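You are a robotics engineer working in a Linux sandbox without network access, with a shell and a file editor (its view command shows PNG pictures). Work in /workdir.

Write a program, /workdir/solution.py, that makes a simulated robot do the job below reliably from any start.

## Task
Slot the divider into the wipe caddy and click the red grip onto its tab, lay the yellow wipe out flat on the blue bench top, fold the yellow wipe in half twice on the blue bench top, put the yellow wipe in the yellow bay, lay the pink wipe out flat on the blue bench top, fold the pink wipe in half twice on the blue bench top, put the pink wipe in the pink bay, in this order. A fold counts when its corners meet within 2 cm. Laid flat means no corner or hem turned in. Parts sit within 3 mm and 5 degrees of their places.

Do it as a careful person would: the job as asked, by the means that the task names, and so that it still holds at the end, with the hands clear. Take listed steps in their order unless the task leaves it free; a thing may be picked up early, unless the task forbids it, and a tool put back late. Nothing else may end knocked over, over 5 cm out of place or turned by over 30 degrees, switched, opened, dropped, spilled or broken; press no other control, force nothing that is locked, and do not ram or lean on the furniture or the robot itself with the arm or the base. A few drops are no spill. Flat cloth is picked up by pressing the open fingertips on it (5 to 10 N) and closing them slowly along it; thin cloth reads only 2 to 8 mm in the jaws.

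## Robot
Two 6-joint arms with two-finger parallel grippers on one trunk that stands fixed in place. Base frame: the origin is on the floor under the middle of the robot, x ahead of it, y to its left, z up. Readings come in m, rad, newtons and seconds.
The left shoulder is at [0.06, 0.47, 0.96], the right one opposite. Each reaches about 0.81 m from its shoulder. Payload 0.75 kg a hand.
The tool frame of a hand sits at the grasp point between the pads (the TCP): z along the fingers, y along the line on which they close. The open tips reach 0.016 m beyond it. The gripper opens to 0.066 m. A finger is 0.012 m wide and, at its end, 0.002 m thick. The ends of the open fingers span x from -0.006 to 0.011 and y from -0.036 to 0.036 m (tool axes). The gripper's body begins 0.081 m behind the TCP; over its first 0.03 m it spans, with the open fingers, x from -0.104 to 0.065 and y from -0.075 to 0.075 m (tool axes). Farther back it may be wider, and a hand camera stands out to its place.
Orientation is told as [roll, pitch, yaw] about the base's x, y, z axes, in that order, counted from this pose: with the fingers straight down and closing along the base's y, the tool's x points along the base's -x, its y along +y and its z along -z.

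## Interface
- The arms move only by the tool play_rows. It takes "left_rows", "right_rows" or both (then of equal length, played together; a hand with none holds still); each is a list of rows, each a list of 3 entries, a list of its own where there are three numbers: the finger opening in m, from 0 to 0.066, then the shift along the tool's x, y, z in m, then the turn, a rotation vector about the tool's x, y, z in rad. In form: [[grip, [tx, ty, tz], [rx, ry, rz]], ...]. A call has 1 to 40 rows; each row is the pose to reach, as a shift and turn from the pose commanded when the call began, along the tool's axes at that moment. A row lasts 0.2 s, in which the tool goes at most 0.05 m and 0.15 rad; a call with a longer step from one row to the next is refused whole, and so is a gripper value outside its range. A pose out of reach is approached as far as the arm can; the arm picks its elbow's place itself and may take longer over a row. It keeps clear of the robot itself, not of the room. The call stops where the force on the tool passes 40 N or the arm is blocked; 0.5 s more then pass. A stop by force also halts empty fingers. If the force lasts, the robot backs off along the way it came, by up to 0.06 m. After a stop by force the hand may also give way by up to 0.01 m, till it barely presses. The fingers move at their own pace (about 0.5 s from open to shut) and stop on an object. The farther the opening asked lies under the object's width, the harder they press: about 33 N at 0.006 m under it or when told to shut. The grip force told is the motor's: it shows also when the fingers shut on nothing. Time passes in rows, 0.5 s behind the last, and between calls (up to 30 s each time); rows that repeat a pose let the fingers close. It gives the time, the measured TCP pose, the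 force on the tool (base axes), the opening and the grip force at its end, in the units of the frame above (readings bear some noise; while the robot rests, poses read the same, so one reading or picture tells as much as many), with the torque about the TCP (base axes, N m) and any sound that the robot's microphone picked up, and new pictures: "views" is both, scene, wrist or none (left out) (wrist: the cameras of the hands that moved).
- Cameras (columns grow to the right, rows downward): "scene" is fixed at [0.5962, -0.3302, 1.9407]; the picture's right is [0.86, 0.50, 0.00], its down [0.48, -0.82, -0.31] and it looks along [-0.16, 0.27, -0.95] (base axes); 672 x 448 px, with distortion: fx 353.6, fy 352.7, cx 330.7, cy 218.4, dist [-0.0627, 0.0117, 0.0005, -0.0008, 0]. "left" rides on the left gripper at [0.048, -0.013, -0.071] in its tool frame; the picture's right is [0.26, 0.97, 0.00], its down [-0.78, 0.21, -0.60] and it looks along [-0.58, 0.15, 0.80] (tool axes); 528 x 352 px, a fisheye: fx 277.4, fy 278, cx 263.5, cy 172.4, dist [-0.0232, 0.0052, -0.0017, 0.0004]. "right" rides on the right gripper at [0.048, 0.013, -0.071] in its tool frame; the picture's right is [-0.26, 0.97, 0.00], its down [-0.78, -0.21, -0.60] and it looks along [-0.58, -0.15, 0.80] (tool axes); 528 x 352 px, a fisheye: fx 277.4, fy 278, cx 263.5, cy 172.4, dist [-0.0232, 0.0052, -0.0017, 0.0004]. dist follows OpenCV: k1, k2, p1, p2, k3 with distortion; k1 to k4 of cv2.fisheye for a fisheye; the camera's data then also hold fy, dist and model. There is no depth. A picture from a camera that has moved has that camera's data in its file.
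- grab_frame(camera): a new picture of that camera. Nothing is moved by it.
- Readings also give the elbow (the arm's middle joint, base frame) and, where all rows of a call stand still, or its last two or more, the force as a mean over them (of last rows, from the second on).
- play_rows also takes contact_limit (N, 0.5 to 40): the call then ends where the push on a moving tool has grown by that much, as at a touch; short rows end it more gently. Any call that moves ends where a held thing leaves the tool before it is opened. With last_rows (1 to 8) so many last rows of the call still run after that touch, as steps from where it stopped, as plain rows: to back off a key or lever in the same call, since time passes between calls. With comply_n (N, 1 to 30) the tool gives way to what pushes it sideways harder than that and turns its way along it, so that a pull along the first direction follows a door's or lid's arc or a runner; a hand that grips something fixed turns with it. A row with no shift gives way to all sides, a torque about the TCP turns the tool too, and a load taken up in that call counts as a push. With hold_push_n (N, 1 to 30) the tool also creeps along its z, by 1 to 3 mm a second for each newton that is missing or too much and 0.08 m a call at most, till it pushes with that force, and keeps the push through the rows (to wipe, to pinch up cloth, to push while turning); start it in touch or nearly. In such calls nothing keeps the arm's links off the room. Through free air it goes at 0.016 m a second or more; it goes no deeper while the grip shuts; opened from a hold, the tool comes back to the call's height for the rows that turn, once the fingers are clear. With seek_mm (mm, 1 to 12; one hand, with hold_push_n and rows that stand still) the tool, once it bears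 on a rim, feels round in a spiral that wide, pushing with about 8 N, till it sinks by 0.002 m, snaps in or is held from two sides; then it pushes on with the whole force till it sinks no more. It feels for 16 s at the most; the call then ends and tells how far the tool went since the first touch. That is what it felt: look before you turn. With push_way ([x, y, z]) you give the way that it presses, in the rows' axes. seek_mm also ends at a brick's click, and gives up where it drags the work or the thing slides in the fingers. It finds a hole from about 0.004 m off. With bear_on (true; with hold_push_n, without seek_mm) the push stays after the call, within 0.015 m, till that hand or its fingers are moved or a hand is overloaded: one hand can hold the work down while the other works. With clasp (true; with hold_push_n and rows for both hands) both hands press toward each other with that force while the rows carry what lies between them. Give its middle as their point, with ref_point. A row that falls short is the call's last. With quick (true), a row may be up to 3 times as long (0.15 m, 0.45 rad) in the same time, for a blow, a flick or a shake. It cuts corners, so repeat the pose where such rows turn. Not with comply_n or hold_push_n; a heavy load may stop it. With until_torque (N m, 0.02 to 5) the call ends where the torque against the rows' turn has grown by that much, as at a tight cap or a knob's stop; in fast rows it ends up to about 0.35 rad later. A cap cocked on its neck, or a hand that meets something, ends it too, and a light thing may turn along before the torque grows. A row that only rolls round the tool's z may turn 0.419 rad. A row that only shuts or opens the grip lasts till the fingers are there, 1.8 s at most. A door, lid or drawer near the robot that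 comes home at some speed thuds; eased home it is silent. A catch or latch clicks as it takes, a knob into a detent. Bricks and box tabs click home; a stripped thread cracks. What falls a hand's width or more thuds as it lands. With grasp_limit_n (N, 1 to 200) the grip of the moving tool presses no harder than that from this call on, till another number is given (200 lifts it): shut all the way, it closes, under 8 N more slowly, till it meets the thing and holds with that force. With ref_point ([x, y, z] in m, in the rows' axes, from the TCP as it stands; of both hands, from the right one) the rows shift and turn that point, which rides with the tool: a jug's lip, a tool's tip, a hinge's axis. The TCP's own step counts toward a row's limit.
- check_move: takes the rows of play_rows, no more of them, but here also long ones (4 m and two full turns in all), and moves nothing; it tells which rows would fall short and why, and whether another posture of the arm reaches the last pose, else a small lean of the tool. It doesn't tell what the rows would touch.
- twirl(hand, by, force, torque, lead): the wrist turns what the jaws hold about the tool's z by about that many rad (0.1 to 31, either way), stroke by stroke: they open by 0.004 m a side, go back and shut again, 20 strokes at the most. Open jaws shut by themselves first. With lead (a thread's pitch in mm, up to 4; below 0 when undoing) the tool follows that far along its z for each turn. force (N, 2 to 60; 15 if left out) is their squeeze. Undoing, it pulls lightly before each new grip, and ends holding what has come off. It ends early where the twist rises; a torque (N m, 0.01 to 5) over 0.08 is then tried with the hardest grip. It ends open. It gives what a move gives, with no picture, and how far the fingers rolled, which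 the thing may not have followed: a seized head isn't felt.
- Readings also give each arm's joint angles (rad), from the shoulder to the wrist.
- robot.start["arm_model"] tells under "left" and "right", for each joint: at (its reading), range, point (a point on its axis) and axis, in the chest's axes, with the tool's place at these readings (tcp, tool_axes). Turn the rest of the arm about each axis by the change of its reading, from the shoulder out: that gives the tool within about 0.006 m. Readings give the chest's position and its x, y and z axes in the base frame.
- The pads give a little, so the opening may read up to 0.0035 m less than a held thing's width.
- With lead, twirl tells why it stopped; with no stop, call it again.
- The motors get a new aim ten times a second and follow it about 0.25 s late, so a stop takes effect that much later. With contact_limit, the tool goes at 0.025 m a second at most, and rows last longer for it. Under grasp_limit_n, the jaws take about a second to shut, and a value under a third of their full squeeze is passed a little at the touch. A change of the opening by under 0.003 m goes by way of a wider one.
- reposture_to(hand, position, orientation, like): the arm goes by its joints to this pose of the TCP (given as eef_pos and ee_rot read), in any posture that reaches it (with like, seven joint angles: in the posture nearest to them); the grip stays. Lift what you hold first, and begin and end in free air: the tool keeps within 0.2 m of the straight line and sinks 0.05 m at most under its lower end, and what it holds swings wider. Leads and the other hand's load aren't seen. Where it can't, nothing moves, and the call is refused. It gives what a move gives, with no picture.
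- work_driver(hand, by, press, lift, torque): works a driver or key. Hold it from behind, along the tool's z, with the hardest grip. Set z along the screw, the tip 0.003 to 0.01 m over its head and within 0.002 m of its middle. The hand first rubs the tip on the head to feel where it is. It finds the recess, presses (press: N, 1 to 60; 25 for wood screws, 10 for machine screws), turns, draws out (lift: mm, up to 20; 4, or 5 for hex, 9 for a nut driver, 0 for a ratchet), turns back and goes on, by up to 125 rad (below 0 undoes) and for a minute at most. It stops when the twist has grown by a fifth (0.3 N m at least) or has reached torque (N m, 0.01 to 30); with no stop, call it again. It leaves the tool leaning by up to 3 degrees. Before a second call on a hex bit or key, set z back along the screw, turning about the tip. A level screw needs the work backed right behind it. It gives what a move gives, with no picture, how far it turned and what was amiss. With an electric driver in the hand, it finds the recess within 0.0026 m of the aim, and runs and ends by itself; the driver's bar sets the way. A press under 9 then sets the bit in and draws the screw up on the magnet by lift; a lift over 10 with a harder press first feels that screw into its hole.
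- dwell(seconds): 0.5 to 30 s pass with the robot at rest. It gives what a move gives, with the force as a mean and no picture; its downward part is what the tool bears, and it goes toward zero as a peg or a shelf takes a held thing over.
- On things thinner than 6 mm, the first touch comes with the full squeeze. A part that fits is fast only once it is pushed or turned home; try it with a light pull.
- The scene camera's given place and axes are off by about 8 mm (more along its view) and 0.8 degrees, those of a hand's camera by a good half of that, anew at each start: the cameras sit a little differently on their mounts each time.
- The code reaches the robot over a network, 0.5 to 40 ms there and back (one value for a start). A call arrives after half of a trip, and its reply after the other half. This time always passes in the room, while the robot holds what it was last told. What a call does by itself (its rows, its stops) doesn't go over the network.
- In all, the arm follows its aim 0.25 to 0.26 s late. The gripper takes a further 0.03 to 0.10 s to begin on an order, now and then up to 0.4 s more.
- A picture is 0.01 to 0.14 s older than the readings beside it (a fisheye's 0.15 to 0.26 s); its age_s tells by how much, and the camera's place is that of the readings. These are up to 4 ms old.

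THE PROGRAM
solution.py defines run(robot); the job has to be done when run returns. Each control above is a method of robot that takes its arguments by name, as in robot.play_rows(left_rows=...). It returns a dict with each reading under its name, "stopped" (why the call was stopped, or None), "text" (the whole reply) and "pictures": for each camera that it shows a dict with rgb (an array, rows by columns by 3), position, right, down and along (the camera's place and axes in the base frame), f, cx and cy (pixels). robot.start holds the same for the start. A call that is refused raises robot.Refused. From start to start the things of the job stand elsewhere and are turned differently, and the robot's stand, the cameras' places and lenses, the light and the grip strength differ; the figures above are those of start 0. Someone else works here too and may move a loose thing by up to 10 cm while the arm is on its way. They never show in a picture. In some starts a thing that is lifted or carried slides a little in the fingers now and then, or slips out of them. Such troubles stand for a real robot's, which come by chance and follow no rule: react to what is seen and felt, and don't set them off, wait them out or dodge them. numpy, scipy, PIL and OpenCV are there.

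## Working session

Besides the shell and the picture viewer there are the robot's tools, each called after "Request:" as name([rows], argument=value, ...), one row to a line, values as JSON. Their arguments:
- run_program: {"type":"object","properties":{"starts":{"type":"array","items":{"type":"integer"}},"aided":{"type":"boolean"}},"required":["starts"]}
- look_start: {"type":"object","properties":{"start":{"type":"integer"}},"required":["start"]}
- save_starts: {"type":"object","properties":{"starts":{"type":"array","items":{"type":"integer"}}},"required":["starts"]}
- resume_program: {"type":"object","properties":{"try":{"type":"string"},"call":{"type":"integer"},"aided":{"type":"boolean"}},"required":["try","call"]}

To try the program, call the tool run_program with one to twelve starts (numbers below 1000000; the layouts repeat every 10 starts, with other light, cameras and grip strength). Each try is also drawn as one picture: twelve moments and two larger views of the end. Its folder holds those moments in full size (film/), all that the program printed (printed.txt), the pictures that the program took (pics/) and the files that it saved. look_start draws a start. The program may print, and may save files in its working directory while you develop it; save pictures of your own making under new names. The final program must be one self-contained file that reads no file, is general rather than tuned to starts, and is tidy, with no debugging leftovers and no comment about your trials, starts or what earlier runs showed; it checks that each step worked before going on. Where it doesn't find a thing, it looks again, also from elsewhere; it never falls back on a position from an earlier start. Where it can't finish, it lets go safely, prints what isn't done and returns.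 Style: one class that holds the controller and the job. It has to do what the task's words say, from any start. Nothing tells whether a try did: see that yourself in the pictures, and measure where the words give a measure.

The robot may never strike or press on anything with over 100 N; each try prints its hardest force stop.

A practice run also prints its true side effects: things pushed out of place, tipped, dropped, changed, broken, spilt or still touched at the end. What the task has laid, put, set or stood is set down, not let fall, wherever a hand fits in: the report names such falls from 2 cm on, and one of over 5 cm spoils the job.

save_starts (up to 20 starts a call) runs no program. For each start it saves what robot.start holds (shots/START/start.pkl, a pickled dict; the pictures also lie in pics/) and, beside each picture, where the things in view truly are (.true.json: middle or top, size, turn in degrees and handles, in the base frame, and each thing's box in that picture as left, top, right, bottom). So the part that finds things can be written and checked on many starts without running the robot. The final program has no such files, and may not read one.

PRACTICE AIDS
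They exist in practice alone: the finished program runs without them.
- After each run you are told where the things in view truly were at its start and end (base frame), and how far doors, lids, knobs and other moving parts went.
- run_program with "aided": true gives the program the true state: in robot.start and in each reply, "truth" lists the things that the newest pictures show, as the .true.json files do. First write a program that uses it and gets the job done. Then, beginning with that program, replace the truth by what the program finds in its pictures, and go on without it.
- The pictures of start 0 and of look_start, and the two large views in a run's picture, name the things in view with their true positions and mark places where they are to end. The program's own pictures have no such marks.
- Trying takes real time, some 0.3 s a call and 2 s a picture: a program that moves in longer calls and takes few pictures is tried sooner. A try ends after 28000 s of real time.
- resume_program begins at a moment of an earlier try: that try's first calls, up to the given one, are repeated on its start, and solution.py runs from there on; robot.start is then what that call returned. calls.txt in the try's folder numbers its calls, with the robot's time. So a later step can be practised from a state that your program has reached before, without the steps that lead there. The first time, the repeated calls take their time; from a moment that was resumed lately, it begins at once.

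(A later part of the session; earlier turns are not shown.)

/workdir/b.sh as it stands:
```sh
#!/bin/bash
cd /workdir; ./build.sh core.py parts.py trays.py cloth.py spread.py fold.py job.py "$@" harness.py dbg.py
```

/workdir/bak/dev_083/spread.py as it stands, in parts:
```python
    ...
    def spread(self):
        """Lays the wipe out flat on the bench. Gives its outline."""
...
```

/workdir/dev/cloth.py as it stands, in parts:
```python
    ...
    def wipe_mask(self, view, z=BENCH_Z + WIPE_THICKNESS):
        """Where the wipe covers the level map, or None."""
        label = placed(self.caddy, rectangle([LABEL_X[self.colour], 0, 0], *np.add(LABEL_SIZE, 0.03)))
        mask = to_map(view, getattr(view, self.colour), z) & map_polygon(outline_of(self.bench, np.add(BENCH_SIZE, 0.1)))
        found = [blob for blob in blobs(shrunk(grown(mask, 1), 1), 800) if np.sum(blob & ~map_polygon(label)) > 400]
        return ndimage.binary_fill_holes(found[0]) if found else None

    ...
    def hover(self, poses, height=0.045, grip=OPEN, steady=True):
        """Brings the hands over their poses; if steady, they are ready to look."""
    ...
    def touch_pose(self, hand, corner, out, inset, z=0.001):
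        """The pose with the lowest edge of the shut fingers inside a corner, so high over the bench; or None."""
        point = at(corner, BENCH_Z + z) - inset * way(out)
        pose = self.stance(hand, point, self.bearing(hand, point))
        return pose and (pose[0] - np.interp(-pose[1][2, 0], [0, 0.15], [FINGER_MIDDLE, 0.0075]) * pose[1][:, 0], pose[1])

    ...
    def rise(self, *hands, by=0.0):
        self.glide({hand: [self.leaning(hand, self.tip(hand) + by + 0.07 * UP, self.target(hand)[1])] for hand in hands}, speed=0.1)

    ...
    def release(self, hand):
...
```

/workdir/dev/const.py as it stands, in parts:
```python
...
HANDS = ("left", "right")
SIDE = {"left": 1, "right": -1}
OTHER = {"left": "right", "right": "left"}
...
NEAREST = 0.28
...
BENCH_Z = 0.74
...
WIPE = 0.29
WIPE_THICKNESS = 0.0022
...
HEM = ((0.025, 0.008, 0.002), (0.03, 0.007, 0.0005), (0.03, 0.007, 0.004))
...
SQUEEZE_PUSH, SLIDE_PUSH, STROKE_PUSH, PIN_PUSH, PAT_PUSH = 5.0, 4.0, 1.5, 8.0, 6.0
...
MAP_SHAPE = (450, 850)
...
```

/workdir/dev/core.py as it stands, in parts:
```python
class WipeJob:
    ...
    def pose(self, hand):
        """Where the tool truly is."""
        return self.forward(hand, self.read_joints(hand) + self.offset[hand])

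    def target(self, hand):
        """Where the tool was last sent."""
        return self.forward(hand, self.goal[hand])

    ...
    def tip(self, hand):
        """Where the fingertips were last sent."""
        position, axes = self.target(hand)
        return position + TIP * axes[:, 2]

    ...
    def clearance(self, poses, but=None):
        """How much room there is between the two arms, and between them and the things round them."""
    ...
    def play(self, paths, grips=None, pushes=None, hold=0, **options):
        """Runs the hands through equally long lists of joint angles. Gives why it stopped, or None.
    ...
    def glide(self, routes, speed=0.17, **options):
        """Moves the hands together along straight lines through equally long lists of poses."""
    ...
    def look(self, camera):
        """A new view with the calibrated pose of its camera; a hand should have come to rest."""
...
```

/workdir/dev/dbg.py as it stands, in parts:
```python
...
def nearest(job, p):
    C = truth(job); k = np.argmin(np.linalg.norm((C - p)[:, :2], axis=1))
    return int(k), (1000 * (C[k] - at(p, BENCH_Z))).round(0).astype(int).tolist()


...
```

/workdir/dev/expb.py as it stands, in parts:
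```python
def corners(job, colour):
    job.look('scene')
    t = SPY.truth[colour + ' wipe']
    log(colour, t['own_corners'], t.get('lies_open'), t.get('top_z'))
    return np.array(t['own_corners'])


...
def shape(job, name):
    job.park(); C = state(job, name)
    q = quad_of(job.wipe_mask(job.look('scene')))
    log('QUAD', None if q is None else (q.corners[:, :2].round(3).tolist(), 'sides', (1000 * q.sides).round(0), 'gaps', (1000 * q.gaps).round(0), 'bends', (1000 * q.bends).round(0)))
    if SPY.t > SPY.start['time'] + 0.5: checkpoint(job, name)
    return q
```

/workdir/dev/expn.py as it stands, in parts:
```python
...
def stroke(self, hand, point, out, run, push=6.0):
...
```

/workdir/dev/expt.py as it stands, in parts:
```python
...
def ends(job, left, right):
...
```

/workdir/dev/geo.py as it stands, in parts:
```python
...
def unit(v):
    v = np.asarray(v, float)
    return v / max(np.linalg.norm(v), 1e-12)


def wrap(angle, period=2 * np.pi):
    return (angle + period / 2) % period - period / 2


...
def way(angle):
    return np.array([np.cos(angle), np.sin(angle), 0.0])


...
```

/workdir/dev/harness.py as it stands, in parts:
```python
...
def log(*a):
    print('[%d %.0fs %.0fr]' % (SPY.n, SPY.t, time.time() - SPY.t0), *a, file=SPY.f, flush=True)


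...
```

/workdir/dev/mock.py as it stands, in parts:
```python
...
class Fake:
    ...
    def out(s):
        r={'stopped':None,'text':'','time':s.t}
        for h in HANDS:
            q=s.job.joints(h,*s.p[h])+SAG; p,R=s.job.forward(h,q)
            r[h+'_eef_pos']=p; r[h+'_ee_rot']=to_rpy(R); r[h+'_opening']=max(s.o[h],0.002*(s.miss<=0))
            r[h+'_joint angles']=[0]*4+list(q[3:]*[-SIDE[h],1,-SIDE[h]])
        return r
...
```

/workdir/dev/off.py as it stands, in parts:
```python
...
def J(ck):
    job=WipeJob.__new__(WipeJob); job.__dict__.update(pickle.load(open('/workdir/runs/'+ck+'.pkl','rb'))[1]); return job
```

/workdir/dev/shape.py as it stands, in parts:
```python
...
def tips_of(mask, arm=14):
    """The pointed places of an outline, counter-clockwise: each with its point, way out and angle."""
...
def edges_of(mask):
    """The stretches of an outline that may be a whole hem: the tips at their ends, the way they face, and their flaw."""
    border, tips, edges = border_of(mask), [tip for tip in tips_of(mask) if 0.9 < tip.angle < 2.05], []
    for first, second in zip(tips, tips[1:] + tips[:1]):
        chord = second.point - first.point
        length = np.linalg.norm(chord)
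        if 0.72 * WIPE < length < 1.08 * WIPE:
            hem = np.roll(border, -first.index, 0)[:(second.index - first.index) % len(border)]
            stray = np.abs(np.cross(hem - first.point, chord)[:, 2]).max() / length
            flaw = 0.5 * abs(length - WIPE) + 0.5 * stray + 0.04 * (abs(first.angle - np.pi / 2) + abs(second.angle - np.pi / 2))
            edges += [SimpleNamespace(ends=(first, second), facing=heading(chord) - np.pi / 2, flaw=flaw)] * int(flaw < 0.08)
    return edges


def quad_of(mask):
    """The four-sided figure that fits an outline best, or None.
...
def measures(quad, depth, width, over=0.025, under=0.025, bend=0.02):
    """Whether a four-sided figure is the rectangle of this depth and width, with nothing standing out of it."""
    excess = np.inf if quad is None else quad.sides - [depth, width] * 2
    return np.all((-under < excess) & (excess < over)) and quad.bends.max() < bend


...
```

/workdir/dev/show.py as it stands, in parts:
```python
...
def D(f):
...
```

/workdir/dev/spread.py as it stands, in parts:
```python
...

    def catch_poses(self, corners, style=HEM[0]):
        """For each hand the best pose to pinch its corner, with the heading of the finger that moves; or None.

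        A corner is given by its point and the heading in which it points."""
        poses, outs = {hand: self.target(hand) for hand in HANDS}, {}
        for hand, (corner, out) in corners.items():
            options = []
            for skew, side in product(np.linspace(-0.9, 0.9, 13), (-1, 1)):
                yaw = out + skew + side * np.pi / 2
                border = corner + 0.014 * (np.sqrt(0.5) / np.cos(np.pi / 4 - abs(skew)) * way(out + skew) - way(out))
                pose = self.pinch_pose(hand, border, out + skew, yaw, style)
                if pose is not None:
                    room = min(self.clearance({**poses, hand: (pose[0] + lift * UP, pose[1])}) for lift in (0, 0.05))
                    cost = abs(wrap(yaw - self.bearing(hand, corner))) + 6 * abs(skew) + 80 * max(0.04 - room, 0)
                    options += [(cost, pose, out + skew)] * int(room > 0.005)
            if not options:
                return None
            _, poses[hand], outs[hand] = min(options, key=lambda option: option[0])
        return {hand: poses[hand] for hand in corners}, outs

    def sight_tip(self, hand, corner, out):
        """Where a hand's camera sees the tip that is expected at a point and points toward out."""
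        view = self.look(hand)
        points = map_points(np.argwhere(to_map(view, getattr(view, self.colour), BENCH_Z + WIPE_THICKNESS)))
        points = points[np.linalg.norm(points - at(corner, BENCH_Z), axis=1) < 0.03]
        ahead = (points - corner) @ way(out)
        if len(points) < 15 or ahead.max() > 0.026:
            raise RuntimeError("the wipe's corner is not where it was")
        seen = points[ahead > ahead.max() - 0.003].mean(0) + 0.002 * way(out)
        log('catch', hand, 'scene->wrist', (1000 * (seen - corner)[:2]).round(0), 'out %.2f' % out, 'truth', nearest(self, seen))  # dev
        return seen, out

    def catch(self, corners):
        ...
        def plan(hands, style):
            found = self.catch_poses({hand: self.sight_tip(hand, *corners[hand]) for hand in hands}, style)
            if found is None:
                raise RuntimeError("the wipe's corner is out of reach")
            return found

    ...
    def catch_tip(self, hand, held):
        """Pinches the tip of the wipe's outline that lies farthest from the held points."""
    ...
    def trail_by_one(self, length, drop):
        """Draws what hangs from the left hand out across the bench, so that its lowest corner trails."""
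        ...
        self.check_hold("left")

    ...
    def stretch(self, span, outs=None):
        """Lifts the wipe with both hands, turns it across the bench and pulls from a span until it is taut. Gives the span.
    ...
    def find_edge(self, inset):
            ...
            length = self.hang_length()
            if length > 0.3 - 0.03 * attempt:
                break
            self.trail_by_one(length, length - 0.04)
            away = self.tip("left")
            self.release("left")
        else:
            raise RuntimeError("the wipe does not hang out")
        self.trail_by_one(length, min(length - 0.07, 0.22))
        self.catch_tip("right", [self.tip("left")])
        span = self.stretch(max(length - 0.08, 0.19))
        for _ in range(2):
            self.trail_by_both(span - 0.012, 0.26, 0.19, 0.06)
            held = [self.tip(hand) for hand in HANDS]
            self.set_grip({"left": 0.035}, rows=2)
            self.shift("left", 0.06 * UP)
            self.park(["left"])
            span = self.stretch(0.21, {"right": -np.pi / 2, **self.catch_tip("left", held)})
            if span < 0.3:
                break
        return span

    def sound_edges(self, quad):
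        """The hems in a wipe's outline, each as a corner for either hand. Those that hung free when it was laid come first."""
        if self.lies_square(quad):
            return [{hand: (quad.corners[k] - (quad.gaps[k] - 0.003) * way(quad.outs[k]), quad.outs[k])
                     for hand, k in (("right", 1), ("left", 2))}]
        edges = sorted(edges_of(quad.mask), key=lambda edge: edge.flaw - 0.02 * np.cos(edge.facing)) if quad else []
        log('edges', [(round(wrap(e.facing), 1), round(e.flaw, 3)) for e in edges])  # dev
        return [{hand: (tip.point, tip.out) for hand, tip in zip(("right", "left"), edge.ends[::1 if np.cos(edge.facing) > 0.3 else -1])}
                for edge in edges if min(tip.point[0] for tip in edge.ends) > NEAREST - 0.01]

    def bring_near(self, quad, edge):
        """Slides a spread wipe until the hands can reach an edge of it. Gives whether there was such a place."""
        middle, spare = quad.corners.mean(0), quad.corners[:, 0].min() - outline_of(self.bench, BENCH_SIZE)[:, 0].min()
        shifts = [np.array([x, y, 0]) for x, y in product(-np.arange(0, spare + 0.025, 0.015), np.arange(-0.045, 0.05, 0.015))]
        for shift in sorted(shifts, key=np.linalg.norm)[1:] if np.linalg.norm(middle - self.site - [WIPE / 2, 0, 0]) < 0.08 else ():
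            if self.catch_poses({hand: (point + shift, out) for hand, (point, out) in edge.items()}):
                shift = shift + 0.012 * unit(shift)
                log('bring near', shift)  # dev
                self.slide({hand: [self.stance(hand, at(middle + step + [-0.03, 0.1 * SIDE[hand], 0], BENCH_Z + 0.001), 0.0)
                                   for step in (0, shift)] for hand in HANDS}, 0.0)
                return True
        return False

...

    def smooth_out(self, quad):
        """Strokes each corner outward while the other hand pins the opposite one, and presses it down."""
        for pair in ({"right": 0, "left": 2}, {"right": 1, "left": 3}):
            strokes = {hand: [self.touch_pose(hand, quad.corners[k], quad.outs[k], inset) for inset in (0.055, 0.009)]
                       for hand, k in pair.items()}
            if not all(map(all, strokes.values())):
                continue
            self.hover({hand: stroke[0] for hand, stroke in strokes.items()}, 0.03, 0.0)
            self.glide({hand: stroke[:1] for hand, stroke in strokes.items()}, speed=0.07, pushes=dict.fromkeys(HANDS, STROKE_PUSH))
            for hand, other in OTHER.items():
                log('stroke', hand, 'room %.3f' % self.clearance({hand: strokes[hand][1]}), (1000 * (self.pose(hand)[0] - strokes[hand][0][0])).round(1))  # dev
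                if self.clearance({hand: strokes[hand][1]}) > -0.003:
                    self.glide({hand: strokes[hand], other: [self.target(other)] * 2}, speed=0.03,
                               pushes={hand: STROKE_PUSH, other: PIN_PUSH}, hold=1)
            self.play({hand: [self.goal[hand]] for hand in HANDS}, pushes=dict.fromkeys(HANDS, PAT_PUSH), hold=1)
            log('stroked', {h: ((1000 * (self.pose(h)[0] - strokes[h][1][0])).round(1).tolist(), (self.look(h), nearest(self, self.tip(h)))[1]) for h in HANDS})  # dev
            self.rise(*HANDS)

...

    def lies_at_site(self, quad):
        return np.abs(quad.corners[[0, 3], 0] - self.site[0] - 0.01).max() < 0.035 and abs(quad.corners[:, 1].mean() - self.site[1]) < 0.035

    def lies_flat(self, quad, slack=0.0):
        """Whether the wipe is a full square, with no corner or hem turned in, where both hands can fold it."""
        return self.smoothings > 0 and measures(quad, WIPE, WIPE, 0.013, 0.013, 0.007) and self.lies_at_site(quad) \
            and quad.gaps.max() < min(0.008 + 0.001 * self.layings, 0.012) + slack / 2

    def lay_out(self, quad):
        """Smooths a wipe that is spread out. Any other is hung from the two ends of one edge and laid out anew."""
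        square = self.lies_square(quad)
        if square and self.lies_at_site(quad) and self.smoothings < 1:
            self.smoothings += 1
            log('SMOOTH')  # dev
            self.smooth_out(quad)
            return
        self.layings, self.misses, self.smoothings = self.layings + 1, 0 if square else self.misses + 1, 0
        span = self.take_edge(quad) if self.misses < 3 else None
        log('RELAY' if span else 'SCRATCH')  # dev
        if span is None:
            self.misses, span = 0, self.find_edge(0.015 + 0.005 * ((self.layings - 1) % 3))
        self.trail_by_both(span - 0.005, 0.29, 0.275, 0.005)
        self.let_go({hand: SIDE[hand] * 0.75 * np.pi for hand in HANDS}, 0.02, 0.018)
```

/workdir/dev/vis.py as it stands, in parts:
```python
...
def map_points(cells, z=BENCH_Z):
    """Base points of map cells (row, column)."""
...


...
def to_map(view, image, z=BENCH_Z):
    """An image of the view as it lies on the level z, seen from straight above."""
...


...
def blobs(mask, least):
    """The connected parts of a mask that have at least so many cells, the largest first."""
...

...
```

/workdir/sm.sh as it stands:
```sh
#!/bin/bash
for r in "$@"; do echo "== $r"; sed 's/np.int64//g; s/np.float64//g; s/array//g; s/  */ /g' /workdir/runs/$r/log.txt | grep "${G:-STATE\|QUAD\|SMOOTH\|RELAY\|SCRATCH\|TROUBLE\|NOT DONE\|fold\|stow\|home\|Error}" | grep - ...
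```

```bash
cd /workdir && G='STATE\|QUAD\|SMOOTH\|RELAY\|SCRATCH' W=250 ./sm.sh 103_start0 103_start9 103_start5 103_start7 | sed 's/yellow //; s/open //'
```

```text
== 103_start0

[115 222s] [[321,519,1],[327,427,5],[435,346,13],[249,429,37]] 0.29 top 77 sides [121,92,135,205] | None
[115 222s] SCRATCH
[199 401s] [[280,-78,21],[271,186,1],[563,148,1],[470,-131,6]] 0.79 top 29 sides [198,265,294,294] | ([[297,-77],[469,-132],[561,145],[268,190]],sides,[180,292,296,268],gaps,[15,5,9,17],bends,[2,2,4,13])
[211 422s] [[280,-78,21],[271,186,1],[563,148,1],[470,-131,6]] 0.79 top 29 sides [198,265,294,294] | ([[297,-77],[469,-132],[561,145],[269,190]],sides,[180,291,296,269],gaps,[16,5,9,17],bends,[2,3,5,13])
[223 442s] [[280,-78,21],[271,186,1],[563,148,1],[470,-131,6]] 0.79 top 29 sides [198,265,294,294] | ([[297,-77],[469,-132],[561,145],[269,190]],sides,[181,291,296,269],gaps,[16,5,9,17],bends,[2,2,5,13])
[223 442s] SCRATCH
[287 565s] [[583,-75,2],[571,214,2],[280,198,6],[288,-96,4]] 0.99 top 7 sides [296,289,291,294] | ([[290,-96],[578,-78],[567,209],[280,194]],sides,[289,287,287,289],gaps,[2,5,4,6],bends,[2,2,3,2])
[287 565s] SMOOTH
[309 600s] [[579,-46,1],[568,239,2],[275,237,7],[307,-49,4]] 0.92 top 15 sides [272,285,293,288] | ([[309,-40],[567,-35],[561,234],[268,238]],sides,[259,269,293,281],gaps,[2,5,5,11],bends,[16,2,3,3])
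[324 621s] RELAY
[331 639s] [[276,-90,5],[280,185,13],[569,192,1],[557,-100,1]] 0.94 top 14 sides [281,275,289,292] | ([[282,-96],[550,-96],[569,187],[278,188]],sides,[268,284,292,284],gaps,[3,1,8,7],bends,[2,2,2,3])
[347 660s] RELAY
[354 679s] [[578,-80,2],[543,192,1],[276,196,14],[294,-87,14]] 1.0 top 14 sides [284,274,267,284] | ([[285,-95],[571,-89],[563,201],[274,193]],sides,[286,290,289,288],gaps,[9,7,18,1],bends,[2,2,2,3])
[354 679s] SMOOTH
[376 714s] [[585,-41,3],[553,224,1],[287,241,7],[311,-45,12]] 0.93 top 15 sides [274,267,267,287] | ([[309,-41],[575,-43],[574,232],[280,238]],sides,[266,276,294,281],gaps,[1,2,16,9],bends,[9,4,3,3])
[376 714s] SCRATCH
[439 836s] [[282,-86,11],[296,169,10],[557,202,11],[548,-85,1]] 0.94 top 15 sides [266,255,263,287] | ([[288,-93],[550,-90],[558,198],[265,191]],sides,[262,288,293,285],gaps,[3,7,9,22],bends,[2,5,6,4])
[455 857s] RELAY
[462 876s] [[544,-115,1],[532,146,3],[272,192,7],[271,-88,12]] 0.98 top 12 sides [275,261,264,280] | ([[260,-99],[537,-124],[562,166],[271,189]],sides,[278,291,292,288],gaps,[12,6,22,6],bends,[1,4,3,2])
[462 876s] SMOOTH
[484 912s] [[579,-95,1],[546,155,4],[299,200,3],[308,-77,15]] 0.88 top 15 sides [272,252,251,277] | ([[306,-75],[564,-113],[573,177],[300,185]],sides,[261,290,273,260],gaps,[1,11,23,2],bends,[4,8,6,7])
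[500 935s] RELAY
[507 954s] [[283,-88,6],[545,-58,2],[579,202,5],[292,191,17]] 0.98 top 17 sides [279,264,262,287] | ([[278,-90],[568,-90],[574,198],[290,198]],sides,[290,288,285,289],gaps,[9,21,5,9],bends,[2,2,2,2])
[507 954s] SMOOTH
[529 990s] [[293,-61,1],[556,-30,3],[583,230,5],[295,222,17]] 0.98 top 17 sides [283,265,261,288] | ([[296,-57],[581,-64],[580,224],[290,227]],sides,[285,288,290,284],gaps,[1,22,4,8],bends,[3,5,3,2])
[544 1010s] RELAY
[551 1029s] [[559,-118,4],[310,-63,4],[282,187,10],[569,172,1]] 0.97 top 17 sides [290,255,252,288] | ([[268,-106],[553,-119],[567,168],[282,181]],sides,[286,288,286,288],gaps,[31,3,6,3],bends,[17,2,3,16])
[566 1050s] RELAY
[573 1068s] [[289,-90,3],[548,-45,1],[575,207,4],[293,185,10]] 0.99 top 11 sides [275,263,253,283] | ([[289,-95],[572,-87],[573,201],[283,193]],sides,[284,288,290,289],gaps,[9,27,5,11],bends,[15,11,2,2])

== 103_start9

[106 188s] [[318,520,5],[332,418,5],[422,281,1],[254,417,2]] 0.29 top 54 sides [121,103,164,216] | None
[106 188s] SCRATCH
[171 313s] [[572,216,6],[290,199,13],[287,-81,6],[564,-74,2]] 0.96 top 16 sides [290,283,280,277] | ([[286,-76],[567,-74],[576,213],[288,205]],sides,[281,288,288,281],gaps,[7,5,5,12],bends,[2,2,2,4])
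[171 313s] SMOOTH
[193 348s] [[580,225,6],[302,221,10],[308,-56,1],[596,-63,2]] 0.93 top 12 sides [288,278,277,288] | ([[320,-53],[596,-69],[581,219],[300,219]],sides,[277,289,281,273],gaps,[5,6,1,7],bends,[2,3,3,5])
[208 369s] RELAY
[215 388s] [[287,193,7],[572,146,4],[519,-140,1],[259,-74,17]] 0.94 top 25 sides [269,289,291,269] | ([[261,-93],[516,-139],[578,144],[283,190]],sides,[259,290,299,284],gaps,[12,1,9,7],bends,[2,2,2,4])
[224 406s] [[291,218,7],[576,160,3],[521,-121,1],[253,-53,12]] 0.96 top 12 sides [274,291,286,277] | ([[249,-71],[516,-116],[580,159],[292,216]],sides,[271,282,293,290],gaps,[13,3,10,5],bends,[3,3,4,2])
[224 406s] SCRATCH
[289 527s] [[553,216,1],[290,177,18],[272,-94,8],[295,171,14]] 0.52 top 24 sides [262,266,272,266] | None
[289 527s] SCRATCH
[362 661s] [[281,-90,5],[564,-78,11],[572,207,4],[288,182,1]] 0.96 top 12 sides [272,283,285,285] | ([[285,-93],[568,-84],[573,203],[286,189]],sides,[283,287,287,282],gaps,[7,9,5,7],bends,[1,2,2,3])
[362 661s] SMOOTH
[384 697s] [[319,-75,1],[600,-66,11],[584,218,4],[306,201,1]] 0.92 top 11 sides [276,281,285,279] | ([[329,-69],[605,-77],[583,212],[302,201]],sides,[276,290,282,272],gaps,[6,13,0,8],bends,[5,2,4,3])
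[399 718s] RELAY
[406 736s] [[578,-97,4],[286,-99,1],[285,187,10],[566,186,10]] 0.97 top 10 sides [283,292,286,281] | ([[290,-104],[576,-93],[575,190],[287,184]],sides,[287,283,288,288],gaps,[4,0,9,2],bends,[3,2,2,2])
[406 736s] SMOOTH
[428 772s] [[624,-79,4],[333,-74,2],[308,195,5],[583,201,10]] 0.9 top 12 sides [283,291,270,275] | ([[346,-72],[621,-90],[589,203],[318,189]],sides,[276,295,271,262],gaps,[3,11,5,3],bends,[5,4,3,7])
[444 794s] RELAY
[451 812s] [[286,-96,8],[528,-26,2],[572,202,1],[290,185,1]] 0.93 top 12 sides [281,252,232,283] | ([[288,-105],[572,-79],[577,198],[288,185]],sides,[285,277,289,290],gaps,[11,34,8,5],bends,[21,17,3,2])
[451 812s] SCRATCH
[518 939s] [[570,213,1],[560,-78,1],[297,-87,1],[290,190,10]] 0.93 top 14 sides [281,291,263,277] | ([[297,-80],[562,-76],[573,207],[281,200]],sides,[265,283,292,280],gaps,[5,5,6,13],bends,[3,2,2,6])
[534 960s] RELAY
[541 979s] [[282,193,3],[263,-90,5],[532,-131,15],[572,155,1]] 0.97 top 15 sides [292,284,272,289] | ([[261,-95],[542,-133],[573,157],[284,192]],sides,[283,292,291,288],gaps,[9,10,7,6],bends,[2,5,2,2])
[541 979s] SMOOTH
[563 1015s] [[306,236,2],[282,-51,2],[532,-101,15],[584,173,1]] 0.89 top 16 sides [285,288,255,279] | ([[286,-41],[543,-94],[586,175],[300,232]],sides,[263,272,292,273],gaps,[2,3,5,10],bends,[9,4,3,3])
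[580 1037s] RELAY
[587 1055s] [[570,215,1],[566,-74,8],[276,-80,5],[292,197,10]] 0.97 top 10 sides [279,289,290,278] | ([[283,-80],[567,-73],[576,211],[288,205]],sides,[284,285,288,284],gaps,[1,2,8,8],bends,[2,2,2,3])

== 103_start5

[73 135s] [[371,518,6],[389,420,5],[492,326,18],[316,428,12]] 0.2 top 51 sides [106,100,140,204] | ([[371,323],[478,295],[372,548],[337,414]],sides,[110,274,138,97],gaps,[9,5,39,11],bends,[2,19,14,1])
[73 135s] SCRATCH
[138 257s] [[291,-74,15],[303,191,9],[587,194,6],[569,-97,2]] 0.98 top 15 sides [279,265,284,292] | ([[283,-90],[570,-95],[585,191],[293,197]],sides,[287,287,291,288],gaps,[15,3,4,9],bends,[3,1,2,2])
[138 257s] SMOOTH
[160 293s] [[296,-46,7],[313,229,9],[595,214,5],[578,-73,2]] 0.94 top 9 sides [283,276,282,288] | ([[303,-40],[575,-74],[590,211],[300,234]],sides,[275,285,291,274],gaps,[7,2,2,11],bends,[6,3,3,5])
[174 314s] RELAY
[181 332s] [[556,-107,1],[579,182,1],[292,193,13],[292,-73,11]] 0.96 top 15 sides [266,290,287,266] | ([[276,-90],[550,-105],[581,179],[287,198]],sides,[274,286,294,288],gaps,[17,0,6,9],bends,[2,2,3,10])
[196 354s] RELAY
[203 373s] [[289,-87,7],[278,191,12],[554,223,1],[565,-52,3]] 0.97 top 13 sides [278,278,278,275] | ([[287,-90],[575,-65],[553,225],[268,197]],sides,[289,291,287,288],gaps,[5,12,8,10],bends,[4,3,2,2])
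[203 373s] SMOOTH
[225 409s] [[296,-47,5],[279,227,10],[556,244,1],[558,-28,2]] 0.91 top 11 sides [263,275,278,272] | ([[301,-39],[569,-38],[555,246],[265,230]],sides,[268,284,290,271],gaps,[5,10,8,12],bends,[7,1,3,3])
[240 430s] RELAY
[247 449s] [[576,-86,1],[567,202,1],[287,197,8],[298,-75,8]] 0.96 top 12 sides [278,288,280,272] | ([[284,-95],[572,-84],[569,202],[284,189]],sides,[288,286,286,284],gaps,[14,1,8,2],bends,[3,2,2,4])
[247 449s] SMOOTH
[269 484s] [[618,-61,1],[574,224,1],[307,218,4],[336,-58,16]] 0.9 top 16 sides [282,288,267,278] | ([[339,-58],[612,-71],[576,217],[302,207]],sides,[273,290,275,268],gaps,[3,9,3,3],bends,[5,4,7,4])
[269 484s] SCRATCH
[328 603s] [[348,-73,32],[391,-75,1],[518,115,1],[295,193,10]] 0.52 top 33 sides [272,53,229,236] | None
[328 603s] SCRATCH
[421 776s] [[396,-30,13],[324,-16,5],[432,100,11],[313,208,26]] 0.35 top 39 sides [252,74,159,161] | None
[421 776s] SCRATCH
[499 953s] [[571,-97,1],[568,183,1],[282,189,4],[289,-93,16]] 0.98 top 16 sides [282,280,286,282] | ([[282,-105],[566,-97],[571,186],[282,186]],sides,[284,283,289,291],gaps,[7,1,10,4],bends,[2,2,2,3])
[499 953s] SMOOTH
[521 989s] [[610,-84,1],[575,196,1],[300,200,4],[325,-77,11]] 0.91 top 11 sides [285,282,275,278] | ([[332,-73],[603,-93],[577,198],[302,189]],sides,[272,293,275,264],gaps,[7,8,7,2],bends,[3,4,4,6])
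[535 1010s] RELAY
[542 1029s] [[284,-79,14],[297,185,9],[577,197,9],[560,-94,1]] 0.96 top 15 sides [277,264,280,292] | ([[286,-94],[556,-91],[578,192],[285,192]],sides,[270,284,294,287],gaps,[7,1,5,11],bends,[3,2,2,2])
[558 1051s] RELAY
[565 1070s] [[582,-81,1],[573,203,1],[284,206,7],[299,-78,15]] 0.98 top 15 sides [283,284,289,285] | ([[293,-88],[579,-88],[574,203],[283,201]],sides,[287,291,292,290],gaps,[5,7,6,4],bends,[2,2,2,1])

== 103_start7

[93 161s] [[316,518,5],[330,421,5],[439,320,34],[283,446,5]] 0.21 top 78 sides [79,98,151,203] | None
[93 161s] SCRATCH
[146 286s] [[495,-1,1],[414,-48,25],[336,-21,27],[548,38,23]] 0.24 top 55 sides [69,97,83,220] | None
[146 286s] SCRATCH
[245 506s] [[287,200,4],[571,202,2],[582,-86,1],[289,-90,8]] 0.98 top 13 sides [290,284,288,293] | ([[289,-96],[579,-84],[574,205],[283,194]],sides,[290,289,292,290],gaps,[6,4,11,3],bends,[3,3,3,2])
[245 506s] SMOOTH
[267 542s] [[305,198,1],[586,210,2],[626,-70,1],[335,-70,4]] 0.9 top 13 sides [270,281,283,291] | ([[342,-68],[616,-81],[586,214],[314,192]],sides,[275,297,273,261],gaps,[4,9,9,1],bends,[3,5,3,12])
[283 566s] RELAY
[290 584s] [[583,191,1],[564,-93,4],[279,-93,14],[298,195,1]] 0.98 top 14 sides [285,285,285,289] | ([[272,-93],[564,-98],[576,191],[291,196]],sides,[292,289,285,290],gaps,[8,8,6,6],bends,[5,3,4,3])
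[290 584s] SMOOTH
[312 620s] [[594,194,1],[593,-92,3],[314,-80,1],[320,203,1]] 0.92 top 13 sides [274,286,279,283] | ([[317,-69],[593,-103],[589,187],[311,201]],sides,[278,290,279,270],gaps,[4,12,2,5],bends,[7,2,6,4])
[328 642s] RELAY
[335 661s] [[286,190,8],[273,-82,14],[549,-121,1],[568,164,9]] 0.96 top 17 sides [283,272,279,286] | ([[264,-102],[542,-118],[571,168],[282,188]],sides,[278,287,290,290],gaps,[18,1,7,4],bends,[4,2,3,3])
[335 661s] SMOOTH
[357 697s] [[315,201,3],[303,-65,14],[584,-121,1],[586,165,9]] 0.9 top 14 sides [273,266,287,286] | ([[305,-68],[576,-129],[584,166],[319,192]],sides,[278,294,266,261],gaps,[1,8,3,6],bends,[2,5,5,12])
[357 697s] SCRATCH
[418 819s] [[579,203,1],[541,-73,1],[287,-85,21],[295,186,10]] 0.9 top 24 sides [285,279,255,271] | ([[282,-76],[549,-91],[576,201],[285,194]],sides,[267,294,292,269],gaps,[4,14,8,15],bends,[4,3,2,3])
[434 841s] RELAY
[441 860s] [[287,192,4],[293,-78,13],[570,-113,1],[570,172,7]] 0.98 top 13 sides [284,270,279,285] | ([[278,-101],[567,-113],[572,179],[283,190]],sides,[290,292,289,291],gaps,[17,4,13,5],bends,[2,3,3,2])
[441 860s] SMOOTH
[463 896s] [[301,236,4],[304,-40,17],[577,-75,2],[581,202,6]] 0.93 top 17 sides [282,276,276,277] | ([[298,-48],[568,-70],[584,208],[291,231]],sides,[271,279,294,279],gaps,[7,4,14,8],bends,[6,4,5,3])
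[479 919s] RELAY
[486 938s] [[573,202,3],[289,194,16],[280,-85,15],[553,-82,6]] 0.96 top 16 sides [285,284,279,273] | ([[277,-83],[559,-90],[571,203],[278,196]],sides,[281,293,292,279],gaps,[4,15,7,5],bends,[4,2,3,2])
[486 938s] SMOOTH
[508 974s] [[583,206,4],[306,193,16],[319,-81,2],[593,-74,3]] 0.91 top 16 sides [280,278,275,274] | ([[326,-75],[602,-90],[577,204],[297,191]],sides,[276,295,281,268],gaps,[6,23,5,1],bends,[8,9,4,6])
[508 974s] SCRATCH
[573 1098s] [[284,198,6],[577,200,2],[577,-93,1],[293,-86,8]] 0.98 top 11 sides [284,293,293,284] | ([[284,-95],[572,-89],[572,195],[284,196]],sides,[288,284,288,291],gaps,[16,2,3,4],bends,[3,2,2,4])
```

```bash
cd /workdir && cat dev/off.py; cat > /tmp/t3.py <<'EOF'
exec(open('/workdir/dev/off.py').read())
import glob
job=J('103_start9/ck_224')
print(sorted(glob.glob('/workdir/runs/103_start9/dbg/22*')))
EOF
python3 /tmp/t3.py; sed -n 1,60p /tmp/t2.py; cat dev/mock.py
```

```text
import sys; sys.path.insert(0,'/workdir/dev')
from show import *
exec(open('/workdir/solution.py').read())
def log(*a): print(*a)
def J(ck):
    job=WipeJob.__new__(WipeJob); job.__dict__.update(pickle.load(open('/workdir/runs/'+ck+'.pkl','rb'))[1]); return job
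['/workdir/runs/103_start9/dbg/224_scene.pkl', '/workdir/runs/103_start9/dbg/225_scene.pkl', '/workdir/runs/103_start9/dbg/228_left.pkl']
exec(open('/workdir/dev/mock.py').read())
job=mock(); s=job.site
def T(n): print('---',n,round(job.robot.t)); job.robot.t=0
q=Q(s+[0.15,0,0],0.29,0.29); print(q.gaps,q.sides,job.lies_square(q),job.lies_flat(q))
job.lay_out(q); T('smooth'); print(job.lies_flat(q)); job.park()
job.lay_out(q); T('relay'); job.park()
job.robot.miss=3
job.fold_over(q); T('fold1'); job.park()
q=Q(s+[0.22,0,0],0.145,0.29,0.05); print(job.lies_halved(q)); job.fold_again(q); T('turn'); job.park()
q=Q([0.457,0.041],0.29,0.145,0.05); print(job.lies_halved(q))
L=iter([0.16,0.158,0.15,None,0.148,0.147]); job.lower_length=lambda *a: next(L)
pk=Q([0.46,0.04],0.147,0.145,0.05); job.wipe_shape=lambda: (job.park(),pk)[1]
job.fold_again(q); T('fold2'); job.park(); print(job.lies_quartered(pk), job.facing)
job.stow(pk); T('turn pack'); job.park()
pk=Q([s[0]+0.1,job.wall+0.135],0.147,0.145,-1.9+np.pi/4)
bay=Q(placed(job.caddy,[-0.1,0,0]),0.145,0.145); job.wipe_shape=lambda: (job.park(),bay)[1]
job.stow(pk); T('stow'); print(job.lies_in_bay(bay), job.lies_in_bay(None), job.lies_flat(None), job.lies_halved(None), job.lies_quartered(None)); job.park()
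job.caddy[1]+=0.05; job.wall+=0.05; job.site[1]+=0.05; job.bench[1]+=0.05
q=Q(job.site+[0.15,0,0],0.29,0.29); job.wipe_shape=lambda: (job.park(),Q(job.site+[0.093,0,0],0.29,0.29))[1]
job.smoothings=1; job.lay_out(q); T('L8 relay'); job.park()
job.origin=job.over(np.array([0.45,-0.4,0.78]),0.3,True); job.return_part(DIVIDER); T('return')
job=J('086_start2/ck_177'); job.colour='yellow'
for f,c,a,b in (('181_left',[0.294,0.249],np.pi,np.pi/2),('182_right',[0.299,-0.041],np.pi,-np.pi/2)):
    job.look=lambda h: D('/workdir/runs/086_start2/dbg/%s.pkl'%f)
    job.sight_corner('left',np.array([*c,0]),way(a),way(b))
job.look=lambda h: D('/workdir/runs/100_start2/dbg/241_right.pkl')
v=job.look(0); C=np.array(v.d['truth']['yellow wipe']['own_corners']); c=C[np.argmin(C[:,2])]; ahead=way(np.radians(4))
print(job.lower_length('right',c+0.072*np.cross(UP,ahead)+0.003*ahead,ahead))
exec(open('/workdir/dev/off.py').read())
class Fake:
    class Refused(Exception): pass
    def __init__(s, job):
        s.job=job; s.t=0; s.p={h: job.aim(h) for h in HANDS}; s.o=dict(job.grip); s.miss=0
    def out(s):
        r={'stopped':None,'text':'','time':s.t}
        for h in HANDS:
            q=s.job.joints(h,*s.p[h])+SAG; p,R=s.job.forward(h,q)
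            r[h+'_eef_pos']=p; r[h+'_ee_rot']=to_rpy(R); r[h+'_opening']=max(s.o[h],0.002*(s.miss<=0))
            r[h+'_joint angles']=[0]*4+list(q[3:]*[-SIDE[h],1,-SIDE[h]])
        return r
    def play_rows(s,**k):
        n=0
        for h in HANDS:
            rows=k.get(h+'_rows')
            if rows:
                last=np.zeros(3)
                for g,t,r in rows:
                    assert 0<=g<=0.066, g
                    assert np.linalg.norm(t-last)<=0.05; last=np.array(t)
                g,t,r=rows[-1]; p,R=s.p[h]; s.p[h]=(p+R@t,R@turn(r)); n=len(rows)
                if g>s.o[h]+0.01: s.miss-=1
                s.o[h]=g
        s.t+=0.2*n+0.6
        return s.out()
    def reposture_to(s,**k): s.t+=1; return s.out()
def mock(ck='086_start2/ck_177'):
    job=J(ck); job.robot=Fake(job); job.reply=job.robot.out(); job.layings=job.misses=job.smoothings=0
    job.sight_corner=lambda hand,c,a,b: at(c,BENCH_Z)
    job.sight_tip=lambda hand,c,o: (c,o)
    job.look=lambda c: None
    return job
def Q(centre,a,b,yaw=0):
    return quad_of(map_polygon(rectangle(at(centre,BENCH_Z),a,b,yaw)))
truth=lambda *a: np.zeros((4,3)); tell=lambda *a: None; nearest=lambda *a: None; rel=lambda *a: None
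```

```bash
cd /workdir && cat > /tmp/t3.py <<'EOF'
exec(open('/workdir/dev/off.py').read())
import glob
job=J('103_start9/ck_224')
v=D('/workdir/runs/103_start9/dbg/224_scene.pkl')
m=job.wipe_mask(v); q=quad_of(m)
for t in tips_of(m): print(t.point.round(3), round(t.angle,2), round(t.out,2))
print([(e.facing,e.flaw) for e in edges_of(m)])
print(job.wall, job.site)
for ck in ('103_start9/ck_215','103_start9/ck_224','103_start0/ck_199'):
    job=J(ck); v=D('/workdir/runs/%s/dbg/%s_scene.pkl'%(ck.split('/')[0],ck.split('_')[-1])); q=quad_of(job.wipe_mask(v))
    job.lies_square=lambda q: False
    for e in job.sound_edges(q):
        r=job.catch_poses(e); print(ck, {h:(p.round(3),round(o,2)) for h,(p,o) in e.items()}, r and (job.clearance(r[0]), r[1]))
EOF
python3 /tmp/t3.py
```

```text
[ 0.254 -0.057  0.74 ] 2.1 -2.87
[ 0.519 -0.118  0.74 ] 1.41 -1.0
[0.566 0.158 0.74 ] 2.06 0.77
[0.295 0.212 0.74 ] 1.58 2.17
[]
-0.15089191653667222 [0.28   0.0541 0.74  ]
edges [(-0.2, np.float64(0.03)), (1.4, np.float64(0.034)), (-1.8, np.float64(0.037)), (3.0, np.float64(0.03))]
103_start9/ck_215 {'right': (array([ 0.515, -0.141,  0.74 ]), -1.03), 'left': (array([0.571, 0.131, 0.74 ]), 0.43)} None
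103_start9/ck_215 {'right': (array([0.294, 0.189, 0.74 ]), 2.16), 'left': (array([0.562, 0.145, 0.74 ]), 0.83)} (np.float64(0.026452578515900688), {'right': np.float64(2.460948208904995), 'left': np.float64(0.8306844412023024)})
edges []
edges [(-0.3, np.float64(0.014)), (1.4, np.float64(0.021)), (-3.1, np.float64(0.039))]
103_start0/ck_199 {'right': (array([ 0.469, -0.124,  0.74 ]), -1.05), 'left': (array([0.554, 0.132, 0.74 ]), 0.42)} (np.float64(0.007741181369575814), {'right': np.float64(-0.7506146498196179), 'left': np.float64(0.41680626728216963)})
103_start0/ck_199 {'right': (array([0.276, 0.173, 0.74 ]), 2.44), 'left': (array([0.554, 0.132, 0.74 ]), 0.42)} (np.float64(0.01509152629573765), {'right': np.float64(2.435252304891228), 'left': np.float64(0.41680626728216963)})
103_start0/ck_199 {'right': (array([ 0.282, -0.085,  0.74 ]), -2.24), 'left': (array([0.276, 0.173, 0.74 ]), 2.44)} (np.float64(0.0297514128860712), {'right': np.float64(-2.2432473069926866), 'left': np.float64(2.435252304891228)})
```

```bash
cd /workdir && ls runs/103_start0/dbg | sed -n '/^20/p'; cat dev/show.py; cat > /tmp/t3.py <<'EOF'
exec(open('/workdir/dev/off.py').read())
v=D('/workdir/runs/103_start0/dbg/203_right.pkl')
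im=v.rgb.copy(); im2=im.copy(); im2[v.yellow>0]=(255,0,0)
cv2.imwrite('/workdir/v/m.png',np.hstack([im,im2])[...,::-1])
EOF
python3 /tmp/t3.py; sed -n '/^def make_view/,/^def project/p' dev/*.py | head -60
```

```text
203_right.pkl
204_left.pkl
import sys,os; sys.path.insert(0,'/workdir/dev')
from tools import *
def D(f):
    d=pickle.load(open(f,'rb')); v=make_view(d['lens']); v.place,v.axes=d['place'],d['axes']; v.d=d; return v
def crop_scene(v,im,s=1):
    b=v.d['bench']; P=placed(b,[[-0.33,-0.35,0.74],[0.3,-0.35,0.74],[0.3,0.62,0.74],[-0.33,0.62,0.74]])
    return im
def top(v,z=BENCH_Z,x=(0.15,0.85),y=(-0.35,0.7),px=0.002):
    xs=np.arange(x[1],x[0],-px); ys=np.arange(y[1],y[0],-px)
    P=np.stack(list(np.meshgrid(xs,ys,indexing='ij'))+[np.full((len(xs),len(ys)),z)],-1)
    q=project(v,P).astype(np.float32)
    return cv2.remap(bgr(v),q,None,cv2.INTER_CUBIC)
if __name__=='__main__':
    # show.py run cols scale sel...
    run,cols,scale=sys.argv[1],int(sys.argv[2]),float(sys.argv[3])
    fs=sorted(glob.glob('/workdir/runs/%s/dbg/*.pkl'%run))
    fs=[f for f in fs if f.split('_')[-1][:-4] in('scene','left','right')]
    sel=sys.argv[4:]
    def ok(n):
        for s in sel:
            if '-' in s:
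                a,b=s.split('-')
                if int(a)<=n<=int(b or 99999): return True
            elif int(s)==n: return True
    ims=[]
    for f in fs:
        n=int(f.split('/')[-1].split('_')[0])
        if not ok(n) or ('scene' in f and 'w' in os.environ.get('ONLY','')): continue
        v=D(f)
        im=top(v) if 'scene' in f else bgr(v)
        im=cv2.resize(im,(528,352)); text(im,f.split('/')[-1][:-4]); ims.append(im)
    mont(ims,cols,'/workdir/v/m.png',scale)
def make_view(picture):
    """A picture with its camera pose and its colours, balanced on the blue of the bench."""
    rgb = cv2.GaussianBlur(picture["rgb"].astype(np.float32), (0, 0), 0.6) + 4.0
    u, v = np.log(rgb[..., 0] / rgb[..., 1]), np.log(rgb[..., 2] / rgb[..., 1])
    light = rgb.max(2)
    bench = (v - u > 0.3) & (v - u < 0.95) & (u < -0.08) & (v > 0.1) & (light > 80)
    if bench.sum() > 1500:
        u -= np.clip(np.median(u[bench]) + 0.29, -0.12, 0.12)
        v -= np.clip(np.median(v[bench]) - 0.25, -0.12, 0.12)
    place, axes = camera_of(picture)
    lit = light > 45
    return SimpleNamespace(
        lens=picture, place=place, axes=axes, rgb=rgb, light=light, u=u, v=v,
        blue=lit & (v - u > 0.3) & (u < -0.1) & (v > 0.08),
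        yellow=lit & (v < -0.3) & (u > -0.15) & (u < 0.45),
        pink=lit & (u > 0.2) & (v > -0.06) & (v > 0.5 * u - 0.36),
        red=lit & (u > 0.6) & (v < 0.5 * u - 0.36))


def project(view, points):[ WARN:0@0.294] global loadsave.cpp:1063 imwrite_ Unsupported depth image for selected encoder is fallbacked to CV_8U.
```

View /workdir/v/m.png

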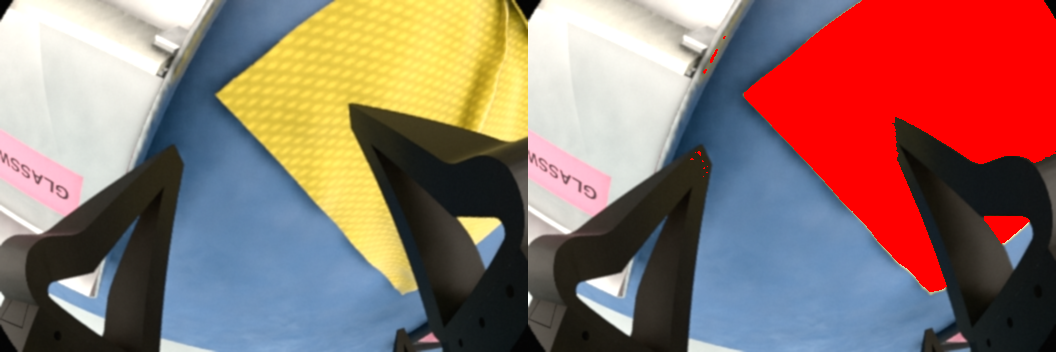

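```bash
cd /workdir && cp -r dev bak/dev_103 && sed -n '/^def blobs/,/^def /p' dev/*.py | head -12 && python3 - <<'EOF'
import re
def sub(f,a,b,n=1):
    s=open(f).read(); assert s.count(a)>=1,(f,a); open(f,'w').write(s.replace(a,b) if n==0 else s.replace(a,b,n))
f='/workdir/dev/spread.py'
sub(f,'''        points = map_points(np.argwhere(to_map(view, getattr(view, self.colour), BENCH_Z + WIPE_THICKNESS)))
''','''        cloth = to_map(view, getattr(view, self.colour), BENCH_Z + WIPE_THICKNESS)
        points = map_points(np.argwhere(sum(blobs(cloth, 100), np.zeros(MAP_SHAPE))))
''')
sub(f,'def catch_poses(self, corners, style=HEM[0]):','def catch_poses(self, corners, style=HEM[0], least=0.008):')
sub(f,'int(room > 0.005)','int(room > least)')
sub(f,'for hand in hands}, style)\n','for hand in hands}, style, -0.002)\n')
sub('/workdir/dev/shape.py','0.9 < tip.angle < 2.05','0.9 < tip.angle < 2.3')
s=open(f).read()
a=s.index('        self.trail_by_one(length, min(length - 0.07, 0.22))'); b=s.index('        for _ in range(2):\n            self.trail_by_both')
s=s[:a]+'''        for attempt in range(2):
            self.trail_by_one(length, min(length - 0.07, 0.22) - 0.04 * attempt)
            self.catch_tip("right", [self.tip("left")])
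            span = self.stretch(max(length - 0.08, 0.19))
            if span > 1.2 * WIPE or attempt:
                break
            self.release("right")
'''+s[b:]
a=s.index('    def sound_edges'); b=s.index('    def bring_near')
s=s[:a]+'''    def sound_edges(self, quad):
        """The hems in a wipe's outline, each as a corner for either hand. That which hung free when it was laid comes first."""
        edges = sorted(edges_of(quad.mask), key=lambda edge: edge.flaw - 0.02 * np.cos(edge.facing)) if quad else []
        log('edges', [(round(wrap(e.facing), 1), round(e.flaw, 3)) for e in edges])  # dev
        hems = [[(tip.point, tip.out) for tip in edge.ends[::1 if np.cos(edge.facing) > 0.3 else -1]]
                for edge in edges if min(tip.point[0] for tip in edge.ends) > NEAREST - 0.02]
        if self.lies_square(quad):
            hems.insert(0, [(quad.corners[k] - (quad.gaps[k] - 0.003) * way(quad.outs[k]), quad.outs[k]) for k in (1, 2)])
        return [dict(zip(("right", "left"), hem)) for hem in hems]

'''+s[b:]
a=s.index('    def smooth_out'); b=s.index('    def lies_at_site')
s=s[:a]+'''    def smooth_hem(self, quad, corners):
        """Strokes the two corners of a hem outward along it, each while the other hand pins it, and presses them down."""
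        along = unit(quad.corners[corners["left"]] - quad.corners[corners["right"]])
        strokes = {hand: [self.touch_pose(hand, quad.corners[k] - short * SIDE[hand] * along, quad.outs[k], 0.012)
                          for short in (0.045, 0.0)] for hand, k in corners.items()}
        if not all(map(all, strokes.values())) or self.clearance({hand: stroke[1] for hand, stroke in strokes.items()}) < -0.003:
            return
        self.hover({hand: stroke[0] for hand, stroke in strokes.items()}, 0.03, 0.0)
        self.glide({hand: stroke[:1] for hand, stroke in strokes.items()}, speed=0.07, pushes=dict.fromkeys(HANDS, STROKE_PUSH))
        for hand, other in OTHER.items():
            log('stroke', hand, {h: (1000 * (self.pose(h)[0] - self.target(h)[0])).round(1).tolist() for h in HANDS})  # dev
            self.glide({hand: strokes[hand], other: [self.target(other)] * 2}, speed=0.04,
                       pushes={hand: STROKE_PUSH, other: PIN_PUSH}, hold=1)
        self.play({hand: [self.goal[hand]] for hand in HANDS}, pushes=dict.fromkeys(HANDS, PAT_PUSH), hold=1)
        log('stroked', {h: ((1000 * (self.pose(h)[0] - strokes[h][1][0])).round(1).tolist(), (self.look(h), nearest(self, self.tip(h)))[1]) for h in HANDS})  # dev
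        self.rise(*HANDS)

    def lies_square(self, quad):
        """Whether the wipe is spread out, but for its very corners."""
        return measures(quad, WIPE, WIPE, 0.018, 0.03, 0.01) and quad.gaps.max() < 0.025

'''+s[b:]
a=s.index('    def lies_flat'); b=s.index('        self.layings, self.misses, self.smoothings = self.layings + 1')
s=s[:a]+'''    def lies_flat(self, quad, slack=0.0):
        """Whether the wipe is a full square, with no corner or hem turned in, where both hands can fold it."""
        slack += 0.002 * min(self.layings, 4)
        return self.smoothings > 0 and measures(quad, WIPE, WIPE, 0.013, 0.017 + slack, 0.008) and self.lies_at_site(quad) \\
            and quad.gaps.max() < 0.01 + slack

    def lay_out(self, quad):
        """Smooths a wipe that is spread out. Any other is hung from the two ends of one edge and laid out anew."""
        square = self.lies_square(quad)
        if square and self.lies_at_site(quad) and self.smoothings < 1:
            self.smoothings += 1
            log('SMOOTH')  # dev
            self.smooth_hem(quad, {"right": 0, "left": 3})
            if quad.gaps[1:3].max() > 0.008:
                self.smooth_hem(quad, {"right": 1, "left": 2})
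            return
'''+s[b:]
open(f,'w').write(s)
EOF
./b.sh && python3 /tmp/t2.py 2>&1 | cut -c1-200 | grep -v '^at\|^lower' | tail -50
```

```text
def blobs(mask, least):
    """The connected parts of a mask that have at least so many cells, the largest first."""
    _, labels, stats, _ = cv2.connectedComponentsWithStats(np.uint8(mask))
    sizes = stats[1:, cv2.CC_STAT_AREA]
    return [labels == k + 1 for k in np.argsort(-sizes) if sizes[k] >= least]


def disc(radius):
down {'right': ([-0.1, -2.5, -7.9], np.float64(0.5)), 'left': ([-5.8, 0.3, -10.5], np.float64(0.06))}
pinched [0.002, 0.002]
span 0.422 reached 0.4267 [0.002, 0.002] yaws [-2.36, 2.34] [[-422, -106, -1060], [-422, -106, -1060], [-422, -106, -1060], [-422, -106, -1060]]
RELAY
lay from 0.35 [[-675, -106, -1060], [-675, -106, -1060], [-675, -106, -1060], [-675, -106, -1060]]
--- relay 50
down {'left': ([-5.4, 3.7, -5.7], np.float64(0.12)), 'right': ([-4.1, -4.9, -9.4], np.float64(0.12))}
pinched [0.0, 0.0]
down {'left': ([-4.0, 5.0, -5.7], np.float64(0.1)), 'right': ([-1.9, -6.1, -9.4], np.float64(0.1))}
pinched [0.002, 0.002]
laid [None, None] [array([ 2.,  1., -2.]), array([ 1., -1., -3.])]
patted {'left': [-1.7, 2.8, -9.2], 'right': [-4.8, -8.1, -19.0]}
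--- fold1 49
True
slid {'left': array([ -7.6,   3.8, -17.1]), 'right': array([-3.5, -2.1, -9.9])}
--- turn 27
True
down {'right': ([-4.6, -4.2, -9.3], np.float64(0.0))}
pinched [0.002]
held None
down {'left': ([-1.1, -0.7, -4.2], np.float64(0.65))}
pinched [0.002]
patted {'right': [-6.2, -8.3, -21.8]}
--- fold2 60
True -0.7309821495867157
slid {'left': array([-3.7,  1.7, -3.2])}
--- turn pack 19
down {'right': ([-4.9, -3.8, -9.4], np.float64(0.0))}
pinched [0.002]
held None
hang None
down None
patted {'right': [-0.3, -2.0, -6.6]}
--- stow 50
True False False False False
edges [(-0.0, np.float64(0.001)), (-1.6, np.float64(0.001)), (1.6, np.float64(0.001)), (3.1, np.float64(0.001))]
bring near [-0.0564  0.0188  0.    ]
slid {'left': array([-3.8,  1. , -0.6]), 'right': array([ -3.7,  -2.4, -10.8])}
edges [(-0.0, np.float64(0.001)), (-1.6, np.float64(0.001)), (1.6, np.float64(0.001)), (3.1, np.float64(0.001))]
down {'right': ([0.2, -2.4, -7.7], np.float64(0.44)), 'left': ([-6.2, 0.4, -8.8], np.float64(0.06))}
pinched [0.002, 0.002]
span 0.422 reached 0.4256 [0.002, 0.002] yaws [-2.36, 2.34] [[-422, -156, -1060], [-422, -156, -1060], [-422, -156, -1060], [-422, -156, -1060]]
RELAY
lay from 0.35 [[-675, -156, -1060], [-675, -156, -1060], [-675, -156, -1060], [-675, -156, -1060]]
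--- L8 relay 68
worked -0.0052
--- return 21
corner left 2 5 truth None
corner left 4 0 truth None
0.14525000000000005
```

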